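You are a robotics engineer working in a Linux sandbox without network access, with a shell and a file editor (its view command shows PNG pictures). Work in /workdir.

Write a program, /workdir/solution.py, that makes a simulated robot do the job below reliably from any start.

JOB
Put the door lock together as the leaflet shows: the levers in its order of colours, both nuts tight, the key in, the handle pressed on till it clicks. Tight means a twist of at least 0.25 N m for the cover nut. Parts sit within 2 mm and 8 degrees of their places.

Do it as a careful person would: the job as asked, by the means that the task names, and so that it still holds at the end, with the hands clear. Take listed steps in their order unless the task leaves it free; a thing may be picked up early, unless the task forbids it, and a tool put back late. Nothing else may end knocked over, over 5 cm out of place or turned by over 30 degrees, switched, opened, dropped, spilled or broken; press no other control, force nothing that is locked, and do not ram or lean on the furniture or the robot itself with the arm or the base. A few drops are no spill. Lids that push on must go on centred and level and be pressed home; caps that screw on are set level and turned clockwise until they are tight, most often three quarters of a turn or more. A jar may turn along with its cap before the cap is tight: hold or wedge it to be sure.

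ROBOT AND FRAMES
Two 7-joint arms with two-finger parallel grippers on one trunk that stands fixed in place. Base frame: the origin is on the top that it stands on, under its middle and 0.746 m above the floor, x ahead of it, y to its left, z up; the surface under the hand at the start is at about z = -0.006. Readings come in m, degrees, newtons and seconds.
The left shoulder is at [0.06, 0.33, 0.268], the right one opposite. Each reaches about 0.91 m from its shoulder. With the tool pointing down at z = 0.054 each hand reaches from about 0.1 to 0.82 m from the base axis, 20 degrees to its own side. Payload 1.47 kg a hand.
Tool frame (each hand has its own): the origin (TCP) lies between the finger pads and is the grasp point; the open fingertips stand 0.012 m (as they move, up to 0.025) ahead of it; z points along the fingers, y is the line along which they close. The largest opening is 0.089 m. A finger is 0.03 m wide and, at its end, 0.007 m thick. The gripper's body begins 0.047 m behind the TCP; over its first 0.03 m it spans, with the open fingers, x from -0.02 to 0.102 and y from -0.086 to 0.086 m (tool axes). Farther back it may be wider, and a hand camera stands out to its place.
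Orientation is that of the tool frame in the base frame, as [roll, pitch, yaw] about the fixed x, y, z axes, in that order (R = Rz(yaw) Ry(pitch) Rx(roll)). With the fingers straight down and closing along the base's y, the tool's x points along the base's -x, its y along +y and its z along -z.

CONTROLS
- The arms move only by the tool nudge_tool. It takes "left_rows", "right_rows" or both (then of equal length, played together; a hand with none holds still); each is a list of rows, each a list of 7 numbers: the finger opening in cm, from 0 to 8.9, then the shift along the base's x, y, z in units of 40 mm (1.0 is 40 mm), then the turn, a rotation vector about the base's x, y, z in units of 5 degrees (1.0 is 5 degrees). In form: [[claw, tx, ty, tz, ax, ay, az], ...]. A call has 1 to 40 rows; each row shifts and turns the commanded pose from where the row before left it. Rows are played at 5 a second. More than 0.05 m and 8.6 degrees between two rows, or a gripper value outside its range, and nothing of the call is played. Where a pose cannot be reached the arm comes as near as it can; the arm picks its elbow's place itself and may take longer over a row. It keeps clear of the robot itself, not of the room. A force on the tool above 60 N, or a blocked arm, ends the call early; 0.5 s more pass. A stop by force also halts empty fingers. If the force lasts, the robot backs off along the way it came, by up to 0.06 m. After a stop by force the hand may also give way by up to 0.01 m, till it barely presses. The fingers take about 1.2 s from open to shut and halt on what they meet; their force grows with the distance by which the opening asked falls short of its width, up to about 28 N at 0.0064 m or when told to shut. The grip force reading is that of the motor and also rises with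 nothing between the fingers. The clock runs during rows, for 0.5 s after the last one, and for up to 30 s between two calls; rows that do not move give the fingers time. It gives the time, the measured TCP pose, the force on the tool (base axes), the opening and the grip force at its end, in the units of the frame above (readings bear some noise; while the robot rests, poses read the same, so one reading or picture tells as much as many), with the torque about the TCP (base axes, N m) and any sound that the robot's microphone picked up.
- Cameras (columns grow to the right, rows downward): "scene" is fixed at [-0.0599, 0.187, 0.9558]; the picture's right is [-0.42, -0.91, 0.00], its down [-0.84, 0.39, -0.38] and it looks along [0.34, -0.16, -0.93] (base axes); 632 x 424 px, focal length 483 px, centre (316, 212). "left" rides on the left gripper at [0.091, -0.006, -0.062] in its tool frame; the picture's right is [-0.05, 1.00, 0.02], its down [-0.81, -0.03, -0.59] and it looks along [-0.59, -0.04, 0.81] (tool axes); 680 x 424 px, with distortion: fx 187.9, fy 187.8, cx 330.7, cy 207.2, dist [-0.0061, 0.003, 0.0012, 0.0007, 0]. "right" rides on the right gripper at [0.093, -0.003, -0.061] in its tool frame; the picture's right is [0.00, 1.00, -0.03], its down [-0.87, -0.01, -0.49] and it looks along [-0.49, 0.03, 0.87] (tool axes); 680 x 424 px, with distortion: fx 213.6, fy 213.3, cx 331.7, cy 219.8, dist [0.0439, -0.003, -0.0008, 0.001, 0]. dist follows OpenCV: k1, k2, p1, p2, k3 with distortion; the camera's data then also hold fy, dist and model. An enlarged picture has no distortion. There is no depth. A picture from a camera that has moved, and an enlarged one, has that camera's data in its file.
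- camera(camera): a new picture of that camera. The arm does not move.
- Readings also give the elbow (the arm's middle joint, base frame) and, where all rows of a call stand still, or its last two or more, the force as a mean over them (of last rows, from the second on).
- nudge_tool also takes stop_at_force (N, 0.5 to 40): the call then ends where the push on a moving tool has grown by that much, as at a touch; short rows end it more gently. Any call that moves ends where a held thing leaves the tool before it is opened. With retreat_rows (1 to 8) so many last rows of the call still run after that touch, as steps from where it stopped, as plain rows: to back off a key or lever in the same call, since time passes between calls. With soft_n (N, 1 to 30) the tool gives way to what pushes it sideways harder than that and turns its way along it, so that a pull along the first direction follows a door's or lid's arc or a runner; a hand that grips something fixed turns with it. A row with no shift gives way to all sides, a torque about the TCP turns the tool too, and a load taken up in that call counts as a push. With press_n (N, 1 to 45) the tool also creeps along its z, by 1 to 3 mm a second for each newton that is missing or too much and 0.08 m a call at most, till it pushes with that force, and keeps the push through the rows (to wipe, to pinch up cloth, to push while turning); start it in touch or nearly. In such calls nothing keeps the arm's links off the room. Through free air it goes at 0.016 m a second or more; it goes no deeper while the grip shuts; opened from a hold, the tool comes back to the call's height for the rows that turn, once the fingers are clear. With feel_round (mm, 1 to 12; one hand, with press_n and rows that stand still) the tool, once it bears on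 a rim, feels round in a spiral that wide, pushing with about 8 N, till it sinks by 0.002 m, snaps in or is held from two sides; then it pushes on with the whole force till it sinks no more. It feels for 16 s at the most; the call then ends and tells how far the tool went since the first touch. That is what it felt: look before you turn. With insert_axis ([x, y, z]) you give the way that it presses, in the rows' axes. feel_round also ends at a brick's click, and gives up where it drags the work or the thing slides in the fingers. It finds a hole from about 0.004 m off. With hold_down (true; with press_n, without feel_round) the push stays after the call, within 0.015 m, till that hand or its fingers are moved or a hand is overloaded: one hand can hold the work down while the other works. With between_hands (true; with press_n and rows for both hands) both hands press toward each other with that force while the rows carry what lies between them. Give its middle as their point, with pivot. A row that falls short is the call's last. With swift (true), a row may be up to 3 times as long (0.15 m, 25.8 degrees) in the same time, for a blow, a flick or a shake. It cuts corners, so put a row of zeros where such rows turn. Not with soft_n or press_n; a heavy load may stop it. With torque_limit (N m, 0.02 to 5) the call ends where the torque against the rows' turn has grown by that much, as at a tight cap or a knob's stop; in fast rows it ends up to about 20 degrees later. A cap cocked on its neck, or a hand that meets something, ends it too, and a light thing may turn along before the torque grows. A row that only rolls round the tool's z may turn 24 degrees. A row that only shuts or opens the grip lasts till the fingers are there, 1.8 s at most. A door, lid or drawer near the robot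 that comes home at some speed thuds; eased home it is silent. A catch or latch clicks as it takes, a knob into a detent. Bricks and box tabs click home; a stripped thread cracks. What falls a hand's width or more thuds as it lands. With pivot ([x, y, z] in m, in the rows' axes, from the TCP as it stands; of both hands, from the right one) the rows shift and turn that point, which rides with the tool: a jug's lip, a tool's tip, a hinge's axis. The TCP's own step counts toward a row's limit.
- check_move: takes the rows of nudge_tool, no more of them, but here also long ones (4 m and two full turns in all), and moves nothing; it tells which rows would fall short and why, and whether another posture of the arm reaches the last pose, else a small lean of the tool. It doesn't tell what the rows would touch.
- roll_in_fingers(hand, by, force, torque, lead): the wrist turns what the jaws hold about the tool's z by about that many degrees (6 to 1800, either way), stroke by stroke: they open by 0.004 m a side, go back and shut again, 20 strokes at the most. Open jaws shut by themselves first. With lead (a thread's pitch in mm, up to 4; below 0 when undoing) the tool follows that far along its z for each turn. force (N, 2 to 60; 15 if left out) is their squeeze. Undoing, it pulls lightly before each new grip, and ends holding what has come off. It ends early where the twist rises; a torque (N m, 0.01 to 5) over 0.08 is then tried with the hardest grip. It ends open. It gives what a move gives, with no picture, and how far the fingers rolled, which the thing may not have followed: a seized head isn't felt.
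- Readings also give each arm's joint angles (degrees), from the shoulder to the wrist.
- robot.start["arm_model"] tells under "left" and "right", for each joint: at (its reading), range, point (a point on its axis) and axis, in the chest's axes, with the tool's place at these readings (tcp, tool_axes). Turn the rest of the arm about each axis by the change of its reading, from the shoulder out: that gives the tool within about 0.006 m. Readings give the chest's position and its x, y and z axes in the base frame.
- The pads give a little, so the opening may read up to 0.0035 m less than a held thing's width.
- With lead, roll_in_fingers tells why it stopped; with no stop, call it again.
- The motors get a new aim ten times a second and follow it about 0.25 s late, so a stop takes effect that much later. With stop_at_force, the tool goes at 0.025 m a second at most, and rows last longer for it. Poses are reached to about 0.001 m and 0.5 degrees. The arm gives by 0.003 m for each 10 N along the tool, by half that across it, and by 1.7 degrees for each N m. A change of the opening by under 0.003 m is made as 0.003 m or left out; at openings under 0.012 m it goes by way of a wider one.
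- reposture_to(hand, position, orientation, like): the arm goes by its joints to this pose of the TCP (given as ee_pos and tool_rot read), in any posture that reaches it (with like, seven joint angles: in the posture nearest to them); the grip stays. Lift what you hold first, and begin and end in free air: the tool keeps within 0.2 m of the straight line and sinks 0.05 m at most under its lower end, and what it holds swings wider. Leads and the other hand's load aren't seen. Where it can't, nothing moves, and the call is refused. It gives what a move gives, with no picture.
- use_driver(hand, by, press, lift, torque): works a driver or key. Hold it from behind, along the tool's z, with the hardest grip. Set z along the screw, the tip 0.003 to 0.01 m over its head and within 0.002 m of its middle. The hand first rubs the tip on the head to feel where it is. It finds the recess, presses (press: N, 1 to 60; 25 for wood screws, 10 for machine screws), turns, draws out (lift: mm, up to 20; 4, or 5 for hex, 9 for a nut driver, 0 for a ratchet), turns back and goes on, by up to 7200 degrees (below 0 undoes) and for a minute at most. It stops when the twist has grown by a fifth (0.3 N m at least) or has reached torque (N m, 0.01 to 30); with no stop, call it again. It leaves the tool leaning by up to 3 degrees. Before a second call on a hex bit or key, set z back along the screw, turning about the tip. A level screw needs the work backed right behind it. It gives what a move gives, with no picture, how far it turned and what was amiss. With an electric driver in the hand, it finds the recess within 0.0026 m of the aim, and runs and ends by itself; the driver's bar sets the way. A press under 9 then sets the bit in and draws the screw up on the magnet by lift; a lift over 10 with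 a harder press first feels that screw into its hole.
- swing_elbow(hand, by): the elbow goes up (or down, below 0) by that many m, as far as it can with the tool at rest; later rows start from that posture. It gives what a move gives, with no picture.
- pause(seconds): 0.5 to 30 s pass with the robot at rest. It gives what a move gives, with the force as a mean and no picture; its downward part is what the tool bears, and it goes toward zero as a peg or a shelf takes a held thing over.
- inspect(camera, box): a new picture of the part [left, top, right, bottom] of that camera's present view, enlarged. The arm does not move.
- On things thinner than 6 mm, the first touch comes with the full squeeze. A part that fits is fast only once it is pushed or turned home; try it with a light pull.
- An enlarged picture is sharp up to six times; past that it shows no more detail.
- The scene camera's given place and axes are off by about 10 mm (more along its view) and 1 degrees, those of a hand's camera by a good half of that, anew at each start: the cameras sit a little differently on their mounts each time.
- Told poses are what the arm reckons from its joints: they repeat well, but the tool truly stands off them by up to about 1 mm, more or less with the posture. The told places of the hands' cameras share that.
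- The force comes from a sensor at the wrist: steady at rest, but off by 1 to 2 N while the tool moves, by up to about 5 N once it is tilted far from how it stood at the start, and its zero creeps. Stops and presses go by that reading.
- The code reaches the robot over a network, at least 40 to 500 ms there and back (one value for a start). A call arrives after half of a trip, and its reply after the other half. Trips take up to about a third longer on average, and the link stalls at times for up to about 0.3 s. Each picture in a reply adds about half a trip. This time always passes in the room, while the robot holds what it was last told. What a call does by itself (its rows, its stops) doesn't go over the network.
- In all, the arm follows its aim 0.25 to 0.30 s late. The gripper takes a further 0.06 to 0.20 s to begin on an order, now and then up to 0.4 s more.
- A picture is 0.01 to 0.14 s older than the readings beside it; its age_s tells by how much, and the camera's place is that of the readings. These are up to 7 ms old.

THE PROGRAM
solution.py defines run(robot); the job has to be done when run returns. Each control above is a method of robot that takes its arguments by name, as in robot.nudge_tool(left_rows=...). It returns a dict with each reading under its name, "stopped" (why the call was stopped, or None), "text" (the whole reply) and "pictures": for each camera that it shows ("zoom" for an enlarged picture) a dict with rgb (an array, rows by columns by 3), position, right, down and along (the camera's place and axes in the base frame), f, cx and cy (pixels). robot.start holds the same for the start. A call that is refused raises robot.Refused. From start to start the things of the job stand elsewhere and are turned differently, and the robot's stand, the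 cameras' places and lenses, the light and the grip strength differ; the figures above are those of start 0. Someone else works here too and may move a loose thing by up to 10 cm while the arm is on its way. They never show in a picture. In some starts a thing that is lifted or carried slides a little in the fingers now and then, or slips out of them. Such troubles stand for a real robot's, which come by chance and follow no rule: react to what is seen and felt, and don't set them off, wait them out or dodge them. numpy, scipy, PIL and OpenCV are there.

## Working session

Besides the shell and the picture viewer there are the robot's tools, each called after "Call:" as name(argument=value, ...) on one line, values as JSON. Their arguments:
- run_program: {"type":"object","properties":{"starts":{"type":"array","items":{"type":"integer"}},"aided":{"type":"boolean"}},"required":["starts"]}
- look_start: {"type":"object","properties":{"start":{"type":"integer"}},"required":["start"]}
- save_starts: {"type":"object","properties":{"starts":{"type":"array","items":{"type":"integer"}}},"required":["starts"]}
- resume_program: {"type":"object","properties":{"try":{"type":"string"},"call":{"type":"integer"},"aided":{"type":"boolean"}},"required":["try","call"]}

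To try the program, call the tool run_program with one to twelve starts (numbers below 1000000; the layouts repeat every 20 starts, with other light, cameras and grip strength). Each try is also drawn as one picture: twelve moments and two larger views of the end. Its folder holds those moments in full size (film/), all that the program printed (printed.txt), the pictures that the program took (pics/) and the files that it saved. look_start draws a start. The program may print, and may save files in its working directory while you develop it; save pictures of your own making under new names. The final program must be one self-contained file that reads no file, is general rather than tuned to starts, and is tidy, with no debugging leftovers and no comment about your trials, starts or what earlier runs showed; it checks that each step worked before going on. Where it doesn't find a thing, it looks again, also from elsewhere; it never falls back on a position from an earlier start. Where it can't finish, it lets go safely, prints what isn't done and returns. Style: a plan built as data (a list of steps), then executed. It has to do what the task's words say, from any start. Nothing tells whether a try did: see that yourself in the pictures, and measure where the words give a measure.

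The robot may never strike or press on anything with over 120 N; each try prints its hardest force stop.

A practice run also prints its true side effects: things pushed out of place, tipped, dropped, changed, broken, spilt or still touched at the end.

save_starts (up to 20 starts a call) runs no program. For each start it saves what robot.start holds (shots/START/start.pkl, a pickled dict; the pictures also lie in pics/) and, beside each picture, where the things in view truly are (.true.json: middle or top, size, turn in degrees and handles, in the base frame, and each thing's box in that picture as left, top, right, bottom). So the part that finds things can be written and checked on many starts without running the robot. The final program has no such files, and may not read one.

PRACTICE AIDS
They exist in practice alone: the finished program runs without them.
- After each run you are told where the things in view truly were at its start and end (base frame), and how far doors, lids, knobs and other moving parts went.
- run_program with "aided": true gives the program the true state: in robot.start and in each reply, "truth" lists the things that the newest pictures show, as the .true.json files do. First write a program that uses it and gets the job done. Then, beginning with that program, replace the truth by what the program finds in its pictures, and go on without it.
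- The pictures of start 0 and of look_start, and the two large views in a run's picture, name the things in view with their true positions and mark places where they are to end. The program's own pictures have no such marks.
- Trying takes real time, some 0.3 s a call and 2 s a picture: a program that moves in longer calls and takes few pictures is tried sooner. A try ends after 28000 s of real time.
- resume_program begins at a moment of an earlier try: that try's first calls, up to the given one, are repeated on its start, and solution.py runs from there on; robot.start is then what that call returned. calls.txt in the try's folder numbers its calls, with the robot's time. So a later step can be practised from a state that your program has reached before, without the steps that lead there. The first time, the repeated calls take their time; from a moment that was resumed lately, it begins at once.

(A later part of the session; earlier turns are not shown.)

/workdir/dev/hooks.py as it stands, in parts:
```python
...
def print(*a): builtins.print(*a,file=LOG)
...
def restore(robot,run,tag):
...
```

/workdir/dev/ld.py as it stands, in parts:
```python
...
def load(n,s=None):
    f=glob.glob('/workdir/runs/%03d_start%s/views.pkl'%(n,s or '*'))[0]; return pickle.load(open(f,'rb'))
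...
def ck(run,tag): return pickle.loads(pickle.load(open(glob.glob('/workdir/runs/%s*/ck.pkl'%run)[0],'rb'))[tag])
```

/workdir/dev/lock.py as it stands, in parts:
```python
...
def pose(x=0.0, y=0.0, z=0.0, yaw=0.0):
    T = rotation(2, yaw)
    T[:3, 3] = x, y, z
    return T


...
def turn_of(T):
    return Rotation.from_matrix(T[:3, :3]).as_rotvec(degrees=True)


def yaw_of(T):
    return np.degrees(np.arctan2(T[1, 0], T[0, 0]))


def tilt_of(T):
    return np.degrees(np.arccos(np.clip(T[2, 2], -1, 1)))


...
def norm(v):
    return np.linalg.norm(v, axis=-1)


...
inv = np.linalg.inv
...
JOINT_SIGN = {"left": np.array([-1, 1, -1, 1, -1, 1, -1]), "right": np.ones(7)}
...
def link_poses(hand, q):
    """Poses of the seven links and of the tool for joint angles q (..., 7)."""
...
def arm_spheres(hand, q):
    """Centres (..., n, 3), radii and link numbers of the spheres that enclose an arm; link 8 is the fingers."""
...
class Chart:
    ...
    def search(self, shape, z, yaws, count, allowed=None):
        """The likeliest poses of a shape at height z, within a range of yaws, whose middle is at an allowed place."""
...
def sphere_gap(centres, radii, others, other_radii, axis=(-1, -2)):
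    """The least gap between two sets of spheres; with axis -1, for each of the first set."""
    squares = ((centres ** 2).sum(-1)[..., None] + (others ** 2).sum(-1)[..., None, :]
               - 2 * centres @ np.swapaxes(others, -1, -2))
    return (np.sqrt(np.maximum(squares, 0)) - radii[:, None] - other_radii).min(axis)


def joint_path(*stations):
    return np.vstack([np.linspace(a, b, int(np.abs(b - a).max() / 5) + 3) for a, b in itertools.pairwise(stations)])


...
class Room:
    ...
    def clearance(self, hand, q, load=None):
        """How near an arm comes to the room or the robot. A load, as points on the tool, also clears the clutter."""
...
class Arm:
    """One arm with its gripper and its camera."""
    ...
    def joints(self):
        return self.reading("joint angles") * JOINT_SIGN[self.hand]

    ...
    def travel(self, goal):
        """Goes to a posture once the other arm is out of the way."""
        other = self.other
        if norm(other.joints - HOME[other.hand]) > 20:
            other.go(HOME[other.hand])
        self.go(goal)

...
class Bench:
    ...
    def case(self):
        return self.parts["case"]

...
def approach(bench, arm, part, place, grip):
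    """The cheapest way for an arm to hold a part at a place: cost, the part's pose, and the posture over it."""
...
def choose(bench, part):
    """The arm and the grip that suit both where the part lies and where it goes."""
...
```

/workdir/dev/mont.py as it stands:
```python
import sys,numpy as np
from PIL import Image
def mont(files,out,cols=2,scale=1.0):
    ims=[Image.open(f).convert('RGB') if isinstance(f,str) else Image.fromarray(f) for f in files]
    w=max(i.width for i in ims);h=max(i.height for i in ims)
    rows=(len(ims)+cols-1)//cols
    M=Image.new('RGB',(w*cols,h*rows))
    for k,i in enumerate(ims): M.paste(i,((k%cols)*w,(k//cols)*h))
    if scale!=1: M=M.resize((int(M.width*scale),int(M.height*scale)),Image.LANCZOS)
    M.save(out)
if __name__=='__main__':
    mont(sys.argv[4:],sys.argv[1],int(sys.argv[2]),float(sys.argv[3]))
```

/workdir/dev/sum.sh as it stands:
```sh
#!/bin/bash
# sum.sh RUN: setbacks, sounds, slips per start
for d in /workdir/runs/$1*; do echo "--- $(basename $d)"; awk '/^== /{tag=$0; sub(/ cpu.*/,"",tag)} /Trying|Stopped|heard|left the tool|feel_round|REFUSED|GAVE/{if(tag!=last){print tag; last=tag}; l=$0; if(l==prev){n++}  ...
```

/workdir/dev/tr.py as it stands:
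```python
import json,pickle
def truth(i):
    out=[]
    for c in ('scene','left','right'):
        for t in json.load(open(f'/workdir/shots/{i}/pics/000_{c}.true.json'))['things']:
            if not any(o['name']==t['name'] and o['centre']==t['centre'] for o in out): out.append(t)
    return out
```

```bash
cd /workdir && dev/sum.sh 028 400; for s in 41 42 43; do echo; echo "#### $s"; grep -n -B6 -m1 REFUSED runs/028_start$s/log.txt | cut -c1-260; done; ls runs/028_start41; head -c 1500 runs/028_start41/calls.txt
```

```text
--- 028_start40
== set_in green lever call 207
   #229 t282 r nudge [260.4 -45.   30.9] g23.2 F [-0.8  3.5  2.8] {'press_n': 5, 'insert_axis': [0, 0, -1], 'feel_round': 3} the right tool went since the first touch: [0.0031, -0.0019, -0.0001]
== set_in spacer call 261
PRINT Trying again: no hand can bring the spacer to its seat.
PRINT Stopped: no hand can bring the spacer to its seat. Not done: set_in spacer, set_in cover, set_in first nut, tighten first nut, set_in second nut, tighten second nut, set_in key, set_in spindle, set_in rose, set_in handle, press_home handle
--- 028_start41
== set_in latch bolt call 50
   #60 t89 l nudge [460.7 -22.5  62.2] g0.0 F [-0.1 -0.1 -0.1]  stopped in row 5 (left hand): the held thing left the tool; the commanded pose is now the measured one
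PRINT Trying again: the left hand did not get there: stopped in row 5 (left hand): the held thing left the tool; the commanded pose is now the measured one.
   #79 t109 l nudge [467.7 -22.8 127.3] g0.0 F [-0.1  0.1 -0.4]  stopped in row 3 (left hand): the held thing left the tool; the commanded pose is now the measured one
PRINT Trying again: the left hand did not get there: stopped in row 3 (left hand): the held thing left the tool; the commanded pose is now the measured one.
== set_in cover call 316
   #330 t408 l nudge [ 213.4 -296.4  120.7] g0.0 F [-0.1  0.1 -0.3]  stopped in row 3 (left hand): the held thing left the tool; the commanded pose is now the measured one
PRINT Trying again: the left hand did not get there: stopped in row 3 (left hand): the held thing left the tool; the commanded pose is now the measured one.
   #340 REFUSED the robot refused reposture_to: it found no way there; nothing moved
PRINT Trying again: the robot refused reposture_to: it found no way there; nothing moved.
   #341 REFUSED the robot refused reposture_to: it found no way there; nothing moved
PRINT Trying again: the robot refused reposture_to: it found no way there; nothing moved.
   #342 REFUSED the robot refused reposture_to: it found no way there; nothing moved
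PRINT Trying again: the robot refused reposture_to: it found no way there; nothing moved.
   #343 REFUSED the robot refused reposture_to: it found no way there; nothing moved
PRINT Stopped: the robot refused reposture_to: it found no way there; nothing moved. Not done: set_in cover, set_in first nut, tighten first nut, set_in second nut, tighten second nut, set_in key, set_in spindle, set_in rose, set_in handle, press_home handle
--- 028_start42
== set_in latch bolt call 56
PRINT Trying again: the latch bolt is not where it should be.
== set_in spring call 125
PRINT Trying again: the spring is not where it should be.
== set_in spacer call 274
   #289 REFUSED the robot refused reposture_to: it found no way there; nothing moved
PRINT Trying again: the robot refused reposture_to: it found no way there; nothing moved.
   #290 REFUSED the robot refused reposture_to: it found no way there; nothing moved
PRINT Trying again: the robot refused reposture_to: it found no way there; nothing moved.
   #291 REFUSED the robot refused reposture_to: it found no way there; nothing moved
PRINT Trying again: the robot refused reposture_to: it found no way there; nothing moved.
   #292 REFUSED the robot refused reposture_to: it found no way there; nothing moved
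PRINT Trying again: the robot refused reposture_to: it found no way there; nothing moved.
   #293 REFUSED the robot refused reposture_to: it found no way there; nothing moved
PRINT Stopped: the robot refused reposture_to: it found no way there; nothing moved. Not done: set_in spacer, set_in cover, set_in first nut, tighten first nut, set_in second nut, tighten second nut, set_in key, set_in spindle, set_in rose, set_in handle, press_home handle
--- 028_start43
== set_in latch bolt call 47
PRINT Trying again: the latch bolt is not where it should be.
== set_in spring call 112
PRINT Trying again: the spring is not where it should be.
== set_in cover call 320
   #326 REFUSED the robot refused reposture_to: it found no way there; nothing moved
PRINT Trying again: the robot refused reposture_to: it found no way there; nothing moved.
   #327 REFUSED the robot refused reposture_to: it found no way there; nothing moved
PRINT Trying again: the robot refused reposture_to: it found no way there; nothing moved.
   #328 REFUSED the robot refused reposture_to: it found no way there; nothing moved
PRINT Trying again: the robot refused reposture_to: it found no way there; nothing moved.
   #329 REFUSED the robot refused reposture_to: it found no way there; nothing moved
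PRINT Trying again: the robot refused reposture_to: it found no way there; nothing moved.
   #330 REFUSED the robot refused reposture_to: it found no way there; nothing moved
PRINT Stopped: the robot refused reposture_to: it found no way there; nothing moved. Not done: set_in cover, set_in first nut, tighten first nut, set_in second nut, tighten second nut, set_in key, set_in spindle, set_in rose, set_in handle, press_home handle

#### 41
363-   #331 t409 l repos [ 245.6 -259.6  167.4] g0.0 F [-0.6  0.3 -0.6] [-53.  38. -30.  78.  23.  73.   3.] cl24  
364-   #332 t411 l repos [ 195.3 -248.7  376. ] g0.0 F [-0.2  0.  -1.2] [-49.  15. -25.  81. -12.  74.  53.] cl43  
365-   #333 t412 l repos [ 241.6 -256.7  196.9] g0.0 F [-0.5  0.3 -0.8] [-48.  18. -22. 108. -24.  36.  71.] cl42  
366-   #334 t414 l nudge [ 241.6 -256.5  196.4] g88.8 F [-0.5  0.2 -0.9]  
367-   cand cover 0.89(195,-293,14) 0.44(199,-292,14) 0.44(195,-293,-165) 0.38(186,-295,14) 0.35(198,-304,-165)
368-   #339 t420 l repos [ 241.5 -256.3  196. ] g88.8 F [-0.4  0.5 -0.9] [-49.  18. -21. 108. -24.  36.  -4.] cl46  
369:   #340 REFUSED the robot refused reposture_to: it found no way there; nothing moved

#### 42
316-   #284 t417 r nudge [ 283.5 -132.9   58.8] g15.5 F [0.3 0.  0.2]  
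317-   #285 t419 r nudge [ 283.  -133.5  125.2] g15.5 F [ 0.1 -0.2 -0.3]  
318-      fit96 v122 spacer: 0.75 seen 110 [-0.01 -0.02  0.03] [-0.01  0.05 -0.  ] 
319-PRINT held [-1.53  0.06  0.74] [-0.04 -0.14 -0.01]
320-   #287 t421 r repos [384.9 -90.4 269.3] g15.5 F [-0.3  0.6  0. ] [ 44. -38. -12. 159.  35.  24.   2.] cl134  
321-   #288 t423 r repos [ 484.  -226.8  329.3] g15.5 F [-0.3  0.6  0.4] [ 50. -44. -29. 157.  68.  -4. -35.] cl134  
322:   #289 REFUSED the robot refused reposture_to: it found no way there; nothing moved

#### 43
363-== set_in cover call 320 cpu 47
364-   #321 t401 r repos [299.3 -26.9 313.9] g20.1 F [0.2 0.1 0.3] [ 62.  -8. -15. 110.   8.  90.  53.] cl56  head pan, tilt: [1.8, 64.5]
365-   #322 t402 r repos [ 352.  -145.1  461.3] g20.1 F [ 0.4 -0.2  0.4] [ 28. -20.   5.  99.  -3. 101.  24.] cl20  head pan, tilt: [1.8, 64.5]
366-   #323 t404 r repos [ 288.5 -318.8  527.3] g20.1 F [ 0.3 -0.1  0.3] [ -7. -32.   7.  94.  -0. 119.  15.] cl49  head pan, tilt: [1.8, 64.5]
367-   #324 t406 r repos [ 219.9 -331.2  577.8] g20.1 F [ 0.3 -0.2  0.3] [-38. -35.  19.  80.  -0. 135.   2.] cl109  head pan, tilt: [1.8, 64.5]
368-   #325 t407 l repos [360.5 241.7 537.6] g29.9 F [0.1 0.1 0.1] [-15. -17.  -1.  81.  -0. 116. -25.] cl134  head pan, tilt: [1.8, 64.5]
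369:   #326 REFUSED the robot refused reposture_to: it found no way there; nothing moved
calls.txt
ck.pkl
film
film.png
log.txt
pics
printed.txt
solution.py
views.pkl
1 0.2 s camera
2 0.3 s camera
3 4.0 s reposture_to
4 6.5 s reposture_to
5 6.7 s inspect
6 6.9 s inspect
7 8.6 s inspect
8 8.8 s inspect
9 9.0 s inspect
10 9.2 s inspect
11 10.3 s reposture_to
12 12.9 s reposture_to
13 15.3 s reposture_to
14 15.4 s inspect
15 15.6 s inspect
16 17.3 s inspect
17 17.4 s inspect
18 17.6 s inspect
19 17.8 s inspect
20 20.2 s reposture_to
21 20.3 s inspect
22 20.5 s inspect
23 20.6 s inspect
24 20.8 s inspect
25 27.1 s reposture_to
26 30.2 s reposture_to
27 31.1 s nudge_tool
28 31.2 s inspect
29 32.4 s nudge_tool
30 32.5 s inspect
31 33.6 s nudge_tool
32 33.8 s inspect
33 34.9 s nudge_tool
34 35.0 s inspect
35 36.2 s nudge_tool
36 37.2 s nudge_tool
37 38.4 s reposture_to
38 41.5 s reposture_to
39 44.6 s reposture_to
40 44.8 s inspect
41 45.0 s inspect
42 50.2 s inspect
43 50.4 s inspect
44 50.6 s inspect
45 50.8 s inspect
46 73.8 s reposture_to
47 74.0 s inspect
48 74.2 s inspect
49 74.3 s inspect
50 74.5 s inspect
51 79.2 s reposture_to
52 81.3 s nudge_tool
53 81.4 s inspect
54 82.9 s nudge_tool
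55 83.0 s inspect
56 84.0 s nudge_tool
57 85.4 s nudge_tool
58 86.9 s nudge_tool
59 87.0 s inspect
60 88.6 s nudge_tool
61 89.8 s nudge_tool
62 90.9 s nudge_tool
63 92.5 s reposture_to
64 94.6 s nudge_tool
65 94.7 s inspect
66 94.9 s inspect
67 95.1 s inspect
68 95.3 s inspect
69 98.8 s reposture_to
70 100.2 s nudge_tool
71 100.3 s inspect
72 101.9 s nudge_tool
73 102.0 s inspect
74 102.9 s nudge_tool
75 104.4 s nudge_tool
76 105.8 s nudge_tool
77 105.9 s 
```

```bash
cd /workdir/dev && export OMP_NUM_THREADS=1 && cat > r1.py <<'E'
from ld import *
import lock as K
def follow(self,stations):
    for q in stations:
        path=joint_path(self.joints,q);tr=link_poses(self.hand,path)[-1][:,:3,3];ch=np.linspace(tr[0],tr[-1],20)
        c,r,l=arm_spheres(self.hand,path)
        pole=norm(c[...,:2]-(-40,0))-r
        o=sphere_gap(c,r,*arm_spheres(self.other.hand,self.other.joints)[:2])
        print(self.hand,q.round(),tr[-1].round(),'dev %.0f sink %.0f cl %.0f pole %.0f other %.0f'%(norm(tr[:,None]-ch).min(1).max(),ch[:,2].min()-tr[:,2].min(),self.room.clearance(self.hand,path).min(),pole.min(),o.min()), 'elbow',link_poses(self.hand,q)[3][:3,3].round())
        self.readings[self.hand+'_joint angles']=q*JOINT_SIGN[self.hand]
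Arm.follow=follow
b=ck('028_start43','set_in cover')['bench'];b.arms[1].readings=b.arms[0].readings
arm,grip,place,q=choose(b,b.parts['cover']);arm.travel(q)
print()
b=ck('028_start42','set_in spacer')['bench'];b.arms[1].readings=b.arms[0].readings;P=b.parts['spacer']
arm,grip,place,q=choose(b,P);arm.travel(q);arm.part,arm.held,arm.hold=P,inv(grip.tool),grip
arm.travel(approach(b,arm,P,b.case.place@P.seat,grip)[2])
print()
b=ck('028_start41','set_in cover')['bench'];b.arms[1].readings=b.arms[0].readings;P=b.parts['cover'];print(P.place[:3,3],yaw_of(P.place))
arm,grip,place,q=choose(b,P);arm.travel(q);
arm.readings['left_joint angles']=np.array([-49.,18,-21,108,-24,36,-4])*JOINT_SIGN['left']
P.place=pose(195,-293,P.place[2,3],14)
arm,grip,place,q=choose(b,P);print('again');arm.travel(q);
E
python3 r1.py; grep -n "repos" ../runs/028_start41/log.txt | sed -n '/#31[0-9]/,$p' | cut -c1-150 | head -20
```

```text
right [ 64.  -8. -17. 110.   7.  91.  53.] [299. -27. 314.] dev 15 sink 0 cl 56 pole 214 other 214 elbow [  78. -328.  565.]
right [ 30. -20.   4.  98.  -3. 101.  24.] [ 352. -145.  461.] dev 13 sink 0 cl 19 pole 224 other 270 elbow [  13. -352.  561.]
right [ -8. -32.   7.  94.   0. 119.  15.] [ 289. -318.  527.] dev 20 sink 0 cl 17 pole 206 other 375 elbow [ -50. -309.  544.]
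right [-40. -35.  20.  80.   0. 135.   0.] [ 220. -332.  578.] dev 8 sink 0 cl 50 pole 184 other 392 elbow [ -26. -234.  536.]
left [-16. -17.  -0.  81.   0. 116. -25.] [361. 242. 538.] dev 10 sink 0 cl 134 pole 214 other 392 elbow [ 26. 339. 564.]
left [ -77.   16.   -3.  113.    1.   51. -100.] [ 155. -183.  134.] dev 132 sink 0 cl 9 pole 119 other 9 elbow [ 87. 202. 535.]

right [ 39. -27.   2. 159.   1.  47.  40.] [ 283. -136.  131.] dev 69 sink 0 cl 103 pole 222 other 344 elbow [  -7. -382.  553.]
right [ 45. -39. -14. 158.  34.  25.   3.] [382. -89. 273.] dev 23 sink 0 cl 127 pole 229 other 339 elbow [ -33. -440.  529.]
right [ 51. -45. -29. 157.  66.  -3. -34.] [ 484. -223.  331.] dev 29 sink 0 cl 134 pole 233 other 383 elbow [ -30. -481.  508.]
right [  62.  -51.  -61.  155.  132.  -66. -108.] [ 240. -425.  131.] dev 105 sink 0 cl 109 pole 238 other 444 elbow [   3. -538.  473.]

[ 206.24 -293.55    9.03] 4.0272252173394785
right [ 97.  -6. -41. 136.   1.  50.  43.] [274.  16. 144.] dev 1 sink 0 cl 122 pole 221 other 217 elbow [  92. -314.  563.]
right [-40. -35.  20.  80.   0. 135.   0.] [ 220. -332.  578.] dev 166 sink 0 cl 39 pole 184 other 217 elbow [ -26. -234.  536.]
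left [-13. -11.  -3.  72.   3. 119.   1.] [382. 244. 552.] dev 9 sink 0 cl 143 pole 214 other 392 elbow [ 56. 328. 566.]
left [-66.  41. -15.  77.  11.  64.   4.] [ 214. -296.  126.] dev 148 sink 0 cl 18 pole 165 other 18 elbow [142. 115. 456.]
again
left [-72.  39.  -7.  79.   5.  62.  -4.] [ 203. -294.  126.] dev 12 sink 0 cl 7 pole 150 other 7 elbow [124. 114. 462.]
348:   #317 t391 r repos [273.5  16.3 143.8] g20.3 F [ 0.4 -0.6  0.1] [ 97.  -6. -40. 136.   1.  49.  43.] cl121  
349:   #318 t395 r repos [ 220.4 -331.4  578.1] g20.3 F [ 0.5 -0.5 -0.2] [-38. -35.  20.  80.  -0. 135.   1.] cl143  
350:   #319 t396 l repos [381.8 242.6 551.6] g38.4 F [-0.4  0.1 -0.7] [-12. -11.  -4.  72.   3. 119.   1.] cl143  
351:   #320 t398 l repos [ 213.5 -296.   124.7] g38.4 F [-0.7  0.2 -1. ] [-66.  41. -15.  77.  12.  64.   4.] cl17  
363:   #331 t409 l repos [ 245.6 -259.6  167.4] g0.0 F [-0.6  0.3 -0.6] [-53.  38. -30.  78.  23.  73.   3.] cl24  
364:   #332 t411 l repos [ 195.3 -248.7  376. ] g0.0 F [-0.2  0.  -1.2] [-49.  15. -25.  81. -12.  74.  53.] cl43  
365:   #333 t412 l repos [ 241.6 -256.7  196.9] g0.0 F [-0.5  0.3 -0.8] [-48.  18. -22. 108. -24.  36.  71.] cl42  
368:   #339 t420 l repos [ 241.5 -256.3  196. ] g88.8 F [-0.4  0.5 -0.9] [-49.  18. -21. 108. -24.  36.  -4.] cl46  
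369:   #340 REFUSED the robot refused reposture_to: it found no way there; nothing moved
370:PRINT Trying again: the robot refused reposture_to: it found no way there; nothing moved.
371:   #341 REFUSED the robot refused reposture_to: it found no way there; nothing moved
372:PRINT Trying again: the robot refused reposture_to: it found no way there; nothing moved.
373:   #342 REFUSED the robot refused reposture_to: it found no way there; nothing moved
374:PRINT Trying again: the robot refused reposture_to: it found no way there; nothing moved.
375:   #343 REFUSED the robot refused reposture_to: it found no way there; nothing moved
376:PRINT Stopped: the robot refused reposture_to: it found no way there; nothing moved. Not done: set_in cover, set_in first nut, tighten first nut, 
```

View /workdir/runs/028_start43/film.png

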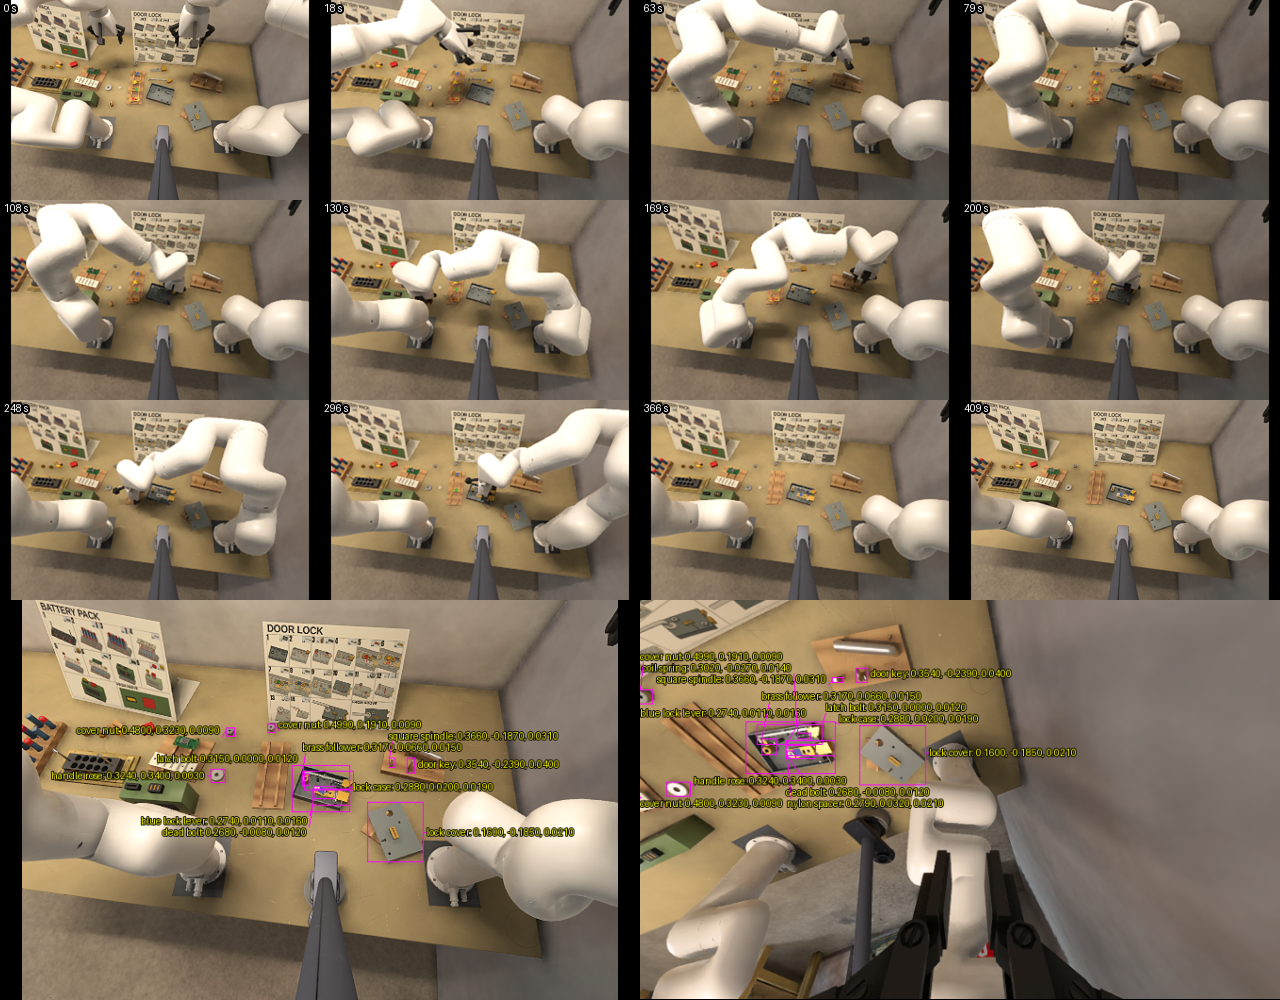

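```bash
cd /workdir/dev && export OMP_NUM_THREADS=1 && cat > r2.py <<'E'
from ld import *
import re
def g(hand,q):
    c,r,l=arm_spheres(hand,q)
    return [sphere_gap(c[...,l==a,:],r[l==a],c[...,l==b,:],r[l==b]).min().round() for a,b in ((7,4),(7,3),(7,2),(4,1),(4,0))]
a,b=np.array([51.,-45,-29,157,66,-3,-34]),np.array([62.,-51,-61,155,132,-66,-108])
for q in joint_path(a,b)[::2]: print(q.round(),g('right',q),round(180-tilt_of(link_poses('right',q)[-1])))
Q=[]
for f in glob.glob('/workdir/runs/*/log.txt'):
    for l in open(f):
        m=re.search(r' ([lr]) repos .*\] \[([^\]]*)\] cl(-?\d+)',l)
        if m: Q.append(({'l':'left','r':'right'}[m[1]],np.array(m[2].split(),float),int(m[3])))
print(len(Q))
for h,q,c in sorted(Q,key=lambda t:g(t[0],t[1])[0])[:12]: print(h,q,g(h,q),c)
print(sorted(c for _,_,c in Q)[:20])
for s in (0,20):
    try: print(s,[(t['name'],t['centre']) for t in truth(s) if 'spacer' in t['name'] or 'case' in t['name'] or 'rose' in t['name']])
    except Exception as e: print(e)
T=pickle.load(open('tt20.pkl','rb'));print([(n,T[n]['centre']) for n in ('nylon spacer','lock case','handle rose')])
b=ck('028_start40','set_in latch bolt')['bench'];print([(n,b.parts[n].place[:3,3].round()) for n in ('spacer','case','rose')])
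E
python3 r2.py
```

```text
[ 51. -45. -29. 157.  66.  -3. -34.] [np.float64(76.0), np.float64(268.0), np.float64(359.0), np.float64(101.0), np.float64(96.0)] 66
[ 52. -46. -33. 157.  74. -11. -43.] [np.float64(76.0), np.float64(260.0), np.float64(349.0), np.float64(99.0), np.float64(92.0)] 65
[ 54. -46. -37. 156.  82. -19. -52.] [np.float64(76.0), np.float64(251.0), np.float64(336.0), np.float64(98.0), np.float64(90.0)] 61
[ 55. -47. -41. 156.  91. -27. -62.] [np.float64(76.0), np.float64(240.0), np.float64(319.0), np.float64(98.0), np.float64(90.0)] 55
[ 56. -48. -45. 156.  99. -34. -71.] [np.float64(76.0), np.float64(227.0), np.float64(299.0), np.float64(100.0), np.float64(93.0)] 47
[ 58. -49. -49. 156. 107. -42. -80.] [np.float64(76.0), np.float64(213.0), np.float64(277.0), np.float64(103.0), np.float64(98.0)] 37
[ 59. -50. -53. 156. 116. -50. -90.] [np.float64(76.0), np.float64(198.0), np.float64(252.0), np.float64(105.0), np.float64(104.0)] 25
[ 61. -50. -57. 155. 124. -58. -99.] [np.float64(76.0), np.float64(182.0), np.float64(226.0), np.float64(105.0), np.float64(112.0)] 13
[  62.  -51.  -61.  155.  132.  -66. -108.] [np.float64(76.0), np.float64(164.0), np.float64(199.0), np.float64(106.0), np.float64(122.0)] 0
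388
left [  4. -35.  -0.  70.   0. 145.  -0.] [np.float64(69.0), np.float64(124.0), np.float64(178.0), np.float64(219.0), np.float64(373.0)] 135
left [  4. -23.   0.  60.   0. 143.  -0.] [np.float64(72.0), np.float64(129.0), np.float64(184.0), np.float64(222.0), np.float64(383.0)] 135
left [  4. -23.   1.  60.   0. 143.   0.] [np.float64(72.0), np.float64(129.0), np.float64(184.0), np.float64(222.0), np.float64(383.0)] 135
left [  4. -23.   1.  60.   0. 143.   0.] [np.float64(72.0), np.float64(129.0), np.float64(184.0), np.float64(222.0), np.float64(383.0)] 135
right [  20.    5.   31.  100.   -0.   75. -110.] [np.float64(76.0), np.float64(257.0), np.float64(355.0), np.float64(195.0), np.float64(321.0)] 56
right [-20. -40.  30. 145.  -0.  75. -90.] [np.float64(76.0), np.float64(257.0), np.float64(303.0), np.float64(120.0), np.float64(199.0)] 59
left [ -26.  -20.  -15.  126.   21.   96. -136.] [np.float64(76.0), np.float64(219.0), np.float64(276.0), np.float64(159.0), np.float64(256.0)] 140
left [-49. -38.  14. 147. -23.  52.  60.] [np.float64(76.0), np.float64(277.0), np.float64(356.0), np.float64(122.0), np.float64(184.0)] 140
right [-40. -25.  30.  95.   0. 110. -90.] [np.float64(76.0), np.float64(195.0), np.float64(257.0), np.float64(200.0), np.float64(332.0)] 52
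left [-49.  -6.  -7. 123. -30.  38.  48.] [np.float64(76.0), np.float64(283.0), np.float64(399.0), np.float64(164.0), np.float64(264.0)] 140
right [-40. -25.  30.  95.   0. 110. -90.] [np.float64(76.0), np.float64(195.0), np.float64(257.0), np.float64(200.0), np.float64(332.0)] 52
right [  21.  -10.   29.  100.    0.   90. -115.] [np.float64(76.0), np.float64(237.0), np.float64(319.0), np.float64(195.0), np.float64(321.0)] 28
[17, 18, 18, 19, 20, 24, 28, 28, 28, 29, 31, 31, 32, 32, 34, 34, 37, 38, 38, 39]
0 [('lock case', [0.247, -0.013, 0.013]), ('nylon spacer', [0.154, 0.32, -0.004]), ('handle rose', [0.31, 0.282, -0.003])]
[Errno 2] No such file or directory: '/workdir/shots/20/pics/000_scene.true.json'
[('nylon spacer', [0.153, 0.32, -0.004]), ('lock case', [0.247, -0.013, 0.013]), ('handle rose', [0.31, 0.282, -0.003])]
[('spacer', array([152., 319.,  -7.])), ('case', array([246., -12.,  -7.])), ('rose', array([308., 281.,  -7.]))]
```

```bash
cd /workdir && grep -h -E " repos " runs/*/log.txt | awk -F'[][]' '{split($6,a," "); if (a[6]+0<0) print $0}' | cut -c1-140 | head; cat > solution.py <<'E'
import sys; sys.path.insert(0,'/workdir/dev')
import hooks
from lock import *
def run(robot):
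    b=hooks.restore(robot,'028_start42','set_in spacer')['bench'];arm=b.arms[1];arm.opening=0
    print(list(robot.start.keys()))
    a,z=np.array([51.,-45,-29,157,66,-3,-34]),np.array([62.,-51,-61,155,132,-66,-108])
    for q in joint_path(a,z)[::2][1:]:
        try: arm.follow([q]); print('ok',q.round(),arm.joints.round())
        except Setback as e:
            print('refused',q.round())
            T=link_poses('right',q)[-1]
            r=robot.check_move(right_rows=[[0,*((T-arm.tool)[:3,3]/40),*(turn_of(T@inv(arm.tool))/5)]]);print(r['text'][:400])
E
```

```text
   #76 t132 l repos [207.2 380.2 137.8] g34.0 F [ 0.  -0.1  0.1] [ -63.  -54.   49.  162. -138.  -67.   70.] cl44  
   #288 t423 r repos [ 484.  -226.8  329.3] g15.5 F [-0.3  0.6  0.4] [ 50. -44. -29. 157.  68.  -4. -35.] cl134  
```

Call:
resume_program(try="028_start42", call=288)

```text
start 42: the program ran to its end; ended at 434 s after 9 calls; force stops 0; side effects: lock spacer is still touched; picture: runs/029_start42/film.png
truly, at the start (base frame, m): lock case middle [0.248, -0.436, 0.02], turned -108.0 degrees; red lock lever middle [0.251, -0.197, 0.017], turned 102.0 degrees; yellow lock lever middle [0.372, -0.221, 0.017], turned 69.0 degrees; green lock lever middle [0.309, -0.21, 0.017], turned 79.0 degrees; blue lock lever middle [0.191, -0.193, 0.017], turned 78.0 degrees; latch bolt middle [0.345, -0.453, 0.009], turned -107.0 degrees; dead bolt middle [0.425, -0.469, 0.01], turned -92.0 degrees; brass follower middle [0.428, -0.271, 0.012], turned 164.0 degrees; nylon spacer middle [0.282, -0.133, 0.002], turned -109.0 degrees; handle rose middle [0.334, -0.116, 0.004], turned -85.0 degrees; lock cover middle [0.176, -0.666, 0.023], turned 49.0 degrees; square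 spindle middle [0.38, -0.597, 0.032], turned 85.0 degrees; door key middle [0.377, -0.65, 0.04], turned -93.0 degrees; coil spring middle [0.373, -0.713, 0.027], turned -93.0 degrees; cover nut middle [0.409, -0.128, 0.009], turned 138.0 degrees; cover nut middle [0.203, -0.067, 0.009], turned 115.0 degrees
truly, at the end (base frame, m): lock case middle [0.248, -0.436, 0.02], turned -108.0 degrees; red lock lever middle [0.233, -0.445, 0.008], turned -108.0 degrees; yellow lock lever middle [0.233, -0.445, 0.011], turned -108.0 degrees; green lock lever middle [0.233, -0.445, 0.014], turned -108.0 degrees; blue lock lever middle [0.233, -0.445, 0.017], turned -108.0 degrees; latch bolt middle [0.274, -0.458, 0.012], turned -108.0 degrees; dead bolt middle [0.227, -0.464, 0.012], turned -109.0 degrees; brass follower middle [0.278, -0.393, 0.015], turned -108.0 degrees; nylon spacer middle [0.236, -0.424, 0.109], turned -143.0 degrees; handle rose middle [0.334, -0.116, 0.004], turned -85.0 degrees; lock cover middle [0.176, -0.666, 0.023], turned 49.0 degrees; coil spring middle [0.26, -0.485, 0.014], turned -110.0 degrees; cover nut middle [0.409, -0.128, 0.009], turned 138.0 degrees; cover nut middle [0.203, -0.067, 0.009], turned 115.0 degrees; lever rest middle [0.279, -0.207, 0.008], turned -97.0 degrees; cover rest middle [0.192, -0.66, 0.008], turned -58.0 degrees
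```

```bash
cd /workdir && cat runs/029_start42/printed.txt; cat runs/029_start42/log.txt | cut -c1-150; grep -c . runs/028_start4*/log.txt; grep -h -o "heard.*" runs/027*/log.txt runs/027*/printed.txt | head
```

```text
PRINT ['stopped', 'text', 'time_s', 'left_ee_pos', 'left_tool_rot', 'left_ft_force', 'left_wrist_torque', 'left_finger_gap', 'left_finger_force', 'lef
   #276 t426 r repos [ 491.7 -269.   319.2] g15.5 F [-0.1  0.4  0.3] [ 51. -46. -33. 158.  67. -10. -37.] cl134  
PRINT ok [ 52. -46. -33. 157.  74. -11. -43.] [ 51. -46. -33. 158.  67. -10. -37.]
   #277 t427 r repos [ 487.5 -317.4  291.9] g15.5 F [0.  1.  0.8] [ 49. -45. -34. 158.  78. -16. -47.] cl134  
PRINT ok [ 54. -46. -37. 156.  82. -19. -52.] [ 49. -45. -34. 158.  78. -16. -47.]
   #278 t428 r repos [ 470.5 -359.8  257.7] g15.5 F [-0.3  0.1  0.5] [ 52. -45. -39. 156.  92. -24. -62.] cl134  
PRINT ok [ 55. -47. -41. 156.  91. -27. -62.] [ 52. -45. -39. 156.  92. -24. -62.]
   #279 t430 r repos [ 440.7 -393.7  220.5] g15.5 F [0.1 0.2 0.3] [ 54. -46. -44. 156. 100. -32. -71.] cl134  
PRINT ok [ 56. -48. -45. 156.  99. -34. -71.] [ 54. -46. -44. 156. 100. -32. -71.]
   #280 t431 r repos [ 399.3 -417.6  185.7] g15.5 F [-0.2 -0.2  0.3] [ 56. -47. -48. 156. 109. -40. -82.] cl134  
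PRINT ok [ 58. -49. -49. 156. 107. -42. -80.] [ 56. -47. -48. 156. 109. -40. -82.]
   #281 t432 r repos [ 349.4 -429.7  157.4] g15.5 F [0.3 0.4 0.1] [ 58. -49. -53. 155. 116. -49. -91.] cl134  
PRINT ok [ 59. -50. -53. 156. 116. -50. -90.] [ 58. -49. -53. 155. 116. -49. -91.]
   #282 t433 r repos [ 294.6 -431.5  138.2] g15.5 F [ 0.1  0.2 -0.1] [ 60. -50. -57. 155. 124. -58. -99.] cl129  
PRINT ok [ 61. -50. -57. 155. 124. -58. -99.] [ 60. -50. -57. 155. 124. -58. -99.]
   #283 t434 r repos [ 237.8 -425.4  131.3] g15.5 F [-0.2  0.   0.2] [  62.  -51.  -61.  155.  132.  -66. -108.] cl108  
PRINT ok [  62.  -51.  -61.  155.  132.  -66. -108.] [  62.  -51.  -61.  155.  132.  -66. -108.]
runs/028_start40/log.txt:298
runs/028_start41/log.txt:376
runs/028_start42/log.txt:331
runs/028_start43/log.txt:378
heard: snap
heard: snap [-1.6  2.3 14.7]
```

```bash
cd /workdir && head -1 runs/029_start42/log.txt; grep -n "heard" runs/027*/log.txt | cut -c1-400; grep -h -o "heard: [a-z ,]*" runs/*/log.txt | sort | uniq -c; sed -n '/#5[6-9] /,/#82 /p' runs/028_start41/log.txt | cut -c1-200 | head -40
```

```text
PRINT ['stopped', 'text', 'time_s', 'left_ee_pos', 'left_tool_rot', 'left_ft_force', 'left_wrist_torque', 'left_finger_gap', 'left_finger_force', 'left_joint angles', 'left_elbow', 'right_ee_pos', 'right_tool_rot', 'right_ft_force', 'right_wrist_torque', 'right_finger_gap', 'right_finger_force', 'right_joint angles', 'right_elbow', 'chest position', 'chest axes', 'pictures', 'arm_model']
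485:   #843 t1366 l nudge [ 326.8 -246.7  111.3] g0.0 F [-1.6  2.3 14.7] {'press_n': 15} heard: snap
491:heard: snap [-1.6  2.3 14.7]
      1 heard: snap
      1 heard: snap 
   #56 t84 l nudge [461.1 -22.4  40. ] g41.9 F [-0.2  0.1 -0.2]  
   #57 t85 l nudge [460.9 -22.4  28.7] g41.9 F [0.2 0.1 0. ] {'stop_at_force': 5} 
   #58 t87 l nudge [460.8 -22.4  28.9] g30.1 F [-0.1 -0.1  0.3]  
      fit6 v32 latch bolt: 0.70 seen 224 [-0.3  -0.09 -0.21] [-0.16  0.58  0.2 ] 
   #60 t89 l nudge [460.7 -22.5  62.2] g0.0 F [-0.1 -0.1 -0.1]  stopped in row 5 (left hand): the held thing left the tool; the commanded pose is now the measured one
PRINT Trying again: the left hand did not get there: stopped in row 5 (left hand): the held thing left the tool; the commanded pose is now the measured one.
   #61 t90 l nudge [461.  -22.7  81.2] g0.0 F [-0.1  0.  -0.3]  
   #62 t91 l nudge [460.4 -22.7 117.8] g0.0 F [0.1 0.  0. ]  
   #63 t92 l repos [493.7 -44.1 197.1] g0.0 F [ 0.1  0.3 -0.6] [-14.  20. -20. 103. -27.  57. 103.] cl90  
   #64 t95 l nudge [493.8 -44.3 196.5] g88.8 F [ 0.1  0.2 -0.4]  
   cand latch bolt 0.81(467,-38,84) 0.44(516,-170,73) 0.40(548,-58,73) 0.37(573,27,73) 0.36(364,38,73)
   #69 t99 l repos [469.5 -23.9 132.6] g88.8 F [-0.2  0.  -0.1] [-26.  20. -16. 108.   7.  53. 140.] cl134  
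   #70 t100 l nudge [469.4 -24.  132.7] g41.3 F [0. 0. 0.]  
      fit7 v37 latch bolt: 0.69 seen 225 [0.12 1.35 0.56] [0.06 0.18 0.07] 
   #72 t102 l nudge [468.6 -23.6  51.5] g41.3 F [ 0.  -0.1 -0.3]  
      fit8 v38 latch bolt: 0.68 seen 228 [ 0.31  0.29 -0.09] [-0.07 -0.07  0.11] 
   #74 t103 l nudge [467.9 -23.3  40.6] g41.3 F [ 0.1  0.1 -0.4]  
   #75 t104 l nudge [467.8 -23.4  28.8] g41.3 F [0.  0.  0.1] {'stop_at_force': 5} 
   #76 t106 l nudge [467.8 -23.3  28.7] g30.1 F [ 0.3 -0.4 -0.1]  
      fit9 v39 latch bolt: 0.70 seen 224 [-0.54 -0.07 -0.22] [-0.18  0.68  0.33] 
   #78 t108 l nudge [467.6 -23.2  62.1] g30.1 F [ 0.   0.1 -2. ]  
   #79 t109 l nudge [467.7 -22.8 127.3] g0.0 F [-0.1  0.1 -0.4]  stopped in row 3 (left hand): the held thing left the tool; the commanded pose is now the measured one
PRINT Trying again: the left hand did not get there: stopped in row 3 (left hand): the held thing left the tool; the commanded pose is now the measured one.
   #80 t111 l repos [497.6 -44.1 196.3] g0.0 F [ 0.2  0.3 -0.5] [-16.  20. -18. 102. -27.  58. 104.] cl85  
   #81 t113 l nudge [497.7 -44.3 196.7] g88.8 F [-0.1  0.1 -0.5]  
   cand latch bolt 0.80(483,-42,70) 0.56(485,-37,70) 0.53(480,-50,70) 0.44(516,-170,73) 0.37(364,37,72)
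   #86 t118 l repos [296.4 350.6 594.1] g88.8 F [ 0.2 -0.4 -0.3] [  5. -20.   0.  70.   0. 130.  -0.] cl143  
   #87 t121 r repos [489.6 -29.3 132.1] g88.8 F [ 0.8 -0.7 -0.2] [  29.   16.    6.  113.   -2.   51. -124.] cl120  
   #88 t123 r nudge [489.5 -29.  132.4] g41.6 F [0.7 0.1 0.2]  
      fit10 v44 latch bolt: 0.74 seen 226 [0.06 1.2  0.12] [0.11 0.05 0.1 ] 
   #90 t125 r nudge [488.7 -28.3  51.7] g41.6 F [0.3 0.1 0.8]  
      fit11 v45 latch bolt: 0.75 seen 230 [0.24 0.23 0.03] [-0.   -0.2   0.12] 
   #92 t126 r nudge [488.7 -28.3  39.7] g41.6 F [0.6 0.  0.3]  
   #93 t127 r nudge [488.2 -28.5  28.2] g41.6 F [ 0.5 -0.1  0.2] {'stop_at_force': 5} 
   #94 t129 r nudge [487.6 -28.   28.4] g30.1 F [ 0.2 -0.1  0.3]  
      fit12 v46 latch bolt: 0.74 seen 226 [-0.15 -0.1   0.08] [-0.03  0.52  0.18] 
   #96 t131 r nudge [488.3 -28.3  61.9] g30.1 F [ 0.2  0.  -1.3]  
   #97 t132 r nudge [487.6 -28.3 127.4] g30.1 F [ 0.3 -0.4 -1.6]  
      fit13 v47 latch bolt: 0.74 seen 226 [0.08 0.05 0.05] [-0.03 -0.21  0.09] 
PRINT held [ 0.05 -0.2   0.11] [-0.31 -0.06  0.28]
```

View /workdir/runs/028_start41/film.png

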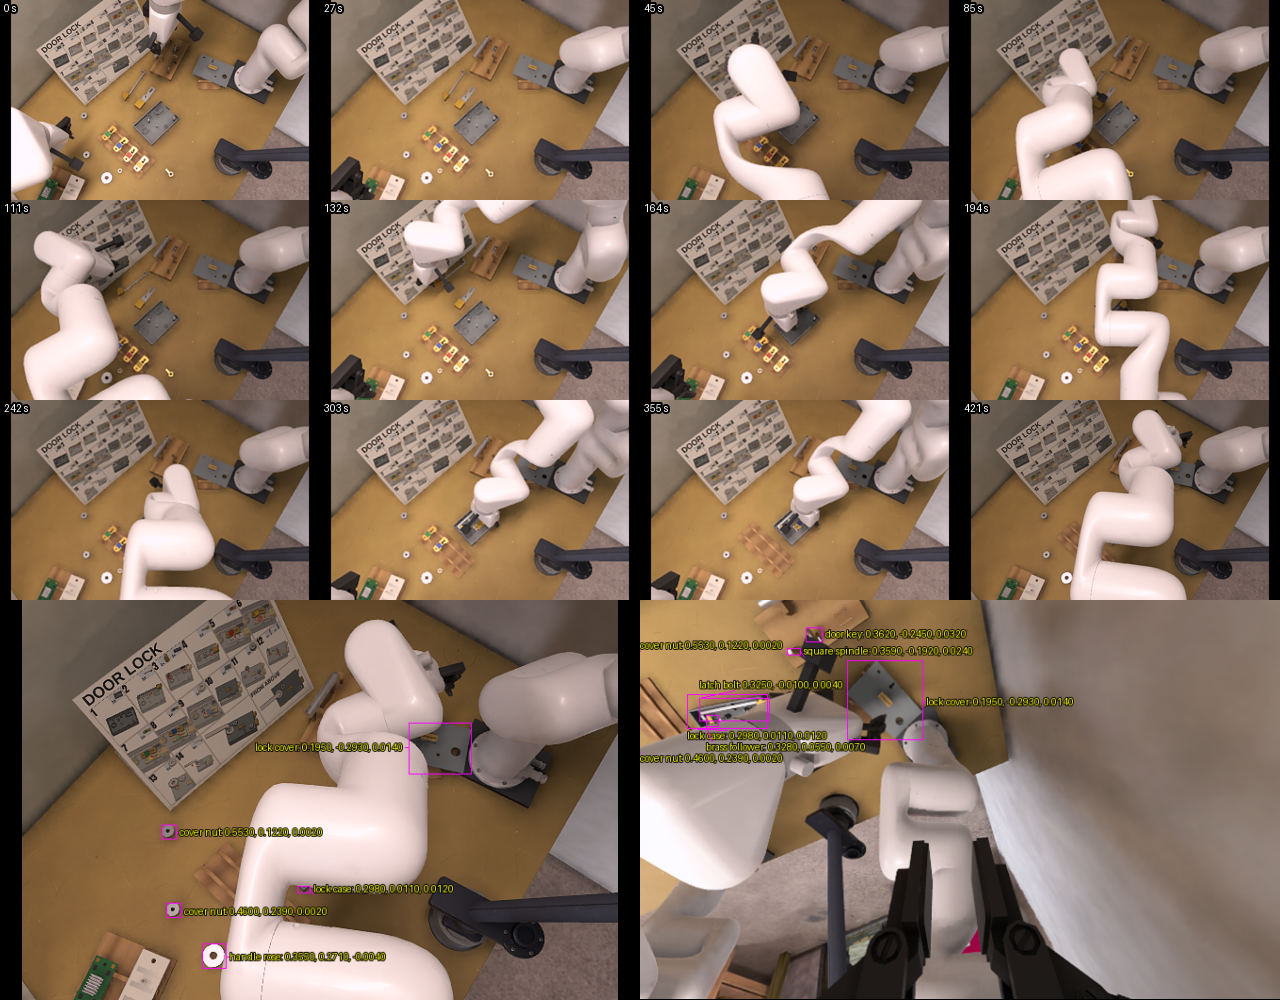

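```bash
cd /workdir && for s in 40 41 42 43; do echo "# $s"; grep "cand" runs/028_start$s/log.txt | sed -E 's/\([-0-9,]*\)//g; s/ +cand //' | tr '\n' ';'; echo; done; grep "cand latch" runs/028_start42/log.txt; grep -h "^== " runs/028_start43/log.txt
```

```text
# 40
 0.70 0.33 0.22 0.21 0.20;stand 0.62 0.41 0.39 0.37 0.30;cover 0.82 0.47 0.40 0.39 0.36;latch bolt 0.79 0.43 0.42 0.42 0.40;dead bolt 0.86 0.34 0.31 0.30 0.30;red lever 0.90 0.90 0.86 0.83 0.41;yellow lever 0.90 0.86 0.83 0.36 0.33;green lever 0.90 0.83 0.33 0.33 0.32;blue lever 0.90 0.33 0.33 0.32 0.31;rose 0.54 0.30 0.25 0.24 0.24;follower 0.75 0.41 0.40 0.38 0.37;first nut 0.80 0.79 0.47 0.42 0.36;second nut 0.79 0.47 0.42 0.36 0.34;spacer 0.83 0.61 0.51 0.44 0.43;handle 0.68 0.53 0.52 0.48 0.48;spring 0.53 0.43 0.42 0.38 0.36;key 0.71 0.50 0.43 0.32 0.13;spindle 0.66 0.24 0.23 0.23 0.13;
# 41
 0.70 0.32 0.27 0.22 0.21;stand 0.68 0.45 0.41 0.32 0.29;cover 0.83 0.53 0.40 0.37 0.37;latch bolt 0.74 0.42 0.41 0.36 0.32;dead bolt 0.79 0.33 0.30 0.28 0.27;red lever 0.88 0.87 0.85 0.81 0.35;yellow lever 0.88 0.85 0.81 0.43 0.41;green lever 0.85 0.81 0.43 0.41 0.35;blue lever 0.85 0.43 0.41 0.35 0.32;rose 0.53 0.28 0.27 0.25 0.25;follower 0.72 0.54 0.51 0.51 0.36;first nut 0.83 0.74 0.48 0.39 0.28;second nut 0.74 0.48 0.39 0.28 0.28;spacer 0.88 0.43 0.35 0.34 0.32;handle 0.73 0.49 0.47 0.46 0.44;spring 0.47 0.47 0.43 0.38 0.37;key 0.72 0.42 0.31 0.11 0.11;spindle 0.61 0.20 0.15 0.11 0.11;latch bolt 0.81 0.44 0.40 0.37 0.36;latch bolt 0.80 0.56 0.53 0.44 0.37;cover 0.89 0.44 0.44 0.38 0.35;
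# 42
 0.62 0.29 0.25 0.24 0.23;stand 0.63 0.46 0.44 0.42 0.37;cover 0.81 0.41 0.34 0.32 0.31;latch bolt 0.40 0.38 0.38 0.36 0.30;dead bolt 0.66 0.29 0.29 0.25 0.25;red lever 0.81 0.80 0.80 0.77 0.34;yellow lever 0.81 0.80 0.77 0.36 0.35;green lever 0.81 0.77 0.36 0.35 0.34;blue lever 0.77 0.36 0.35 0.34 0.30;rose 0.55 0.24 0.22 0.21 0.20;follower 0.67 0.50 0.37 0.37 0.36;first nut 0.74 0.72 0.41 0.33 0.27;second nut 0.72 0.41 0.33 0.27 0.25;spacer 0.78 0.41 0.39 0.38 0.33;handle 0.56 0.56 0.55 0.53 0.52;spring 0.57 0.51 0.50 0.44 0.41;key 0.68 0.57 0.32 0.04 0.04;spindle 0.66 0.28 0.16 0.09 0.06;latch bolt 0.67 0.54 0.50 0.50 0.49;
# 43
 0.72 0.29 0.26 0.25 0.21;stand 0.63 0.45 0.43 0.35 0.33;cover 0.80 0.46 0.42 0.39 0.36;latch bolt 0.75 0.42 0.41 0.41 0.40;dead bolt 0.82 0.32 0.30 0.27 0.27;red lever 0.87 0.85 0.85 0.84 0.35;yellow lever 0.87 0.85 0.84 0.32 0.32;green lever 0.87 0.84 0.32 0.32 0.32;blue lever 0.84 0.32 0.32 0.32 0.32;rose 0.55 0.27 0.23 0.23 0.22;follower 0.66 0.52 0.45 0.39 0.35;first nut 0.75 0.74 0.48 0.37 0.32;second nut 0.74 0.48 0.37 0.32 0.23;spacer 0.86 0.49 0.34 0.29 0.28;handle 0.77 0.58 0.53 0.53 0.52;spring 0.54 0.48 0.47 0.43 0.39;key 0.69 0.55 0.33 0.08 0.08;spindle 0.62 0.26 0.18 0.07 0.07;latch bolt 0.75 0.50 0.41 0.40 0.39;spring 0.55 0.49 0.42 0.41 0.39;spring 0.56 0.52 0.43 0.43 0.39;
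   cand latch bolt 0.40(497,-309,88) 0.38(499,-261,88) 0.38(497,-337,88) 0.36(496,-347,88) 0.30(239,-684,46)
   cand latch bolt 0.67(333,-496,-107) 0.54(507,-333,87) 0.50(505,-369,87) 0.50(507,-327,87) 0.49(511,-245,87)
== set_in latch bolt call 47 cpu 35
== set_in follower call 85 cpu 38
== set_in spring call 112 cpu 38
== set_in dead bolt call 165 cpu 41
== set_in red lever call 190 cpu 42
== set_in yellow lever call 217 cpu 43
== set_in green lever call 242 cpu 43
== set_in blue lever call 267 cpu 44
== set_in spacer call 293 cpu 45
== set_in cover call 320 cpu 47
```

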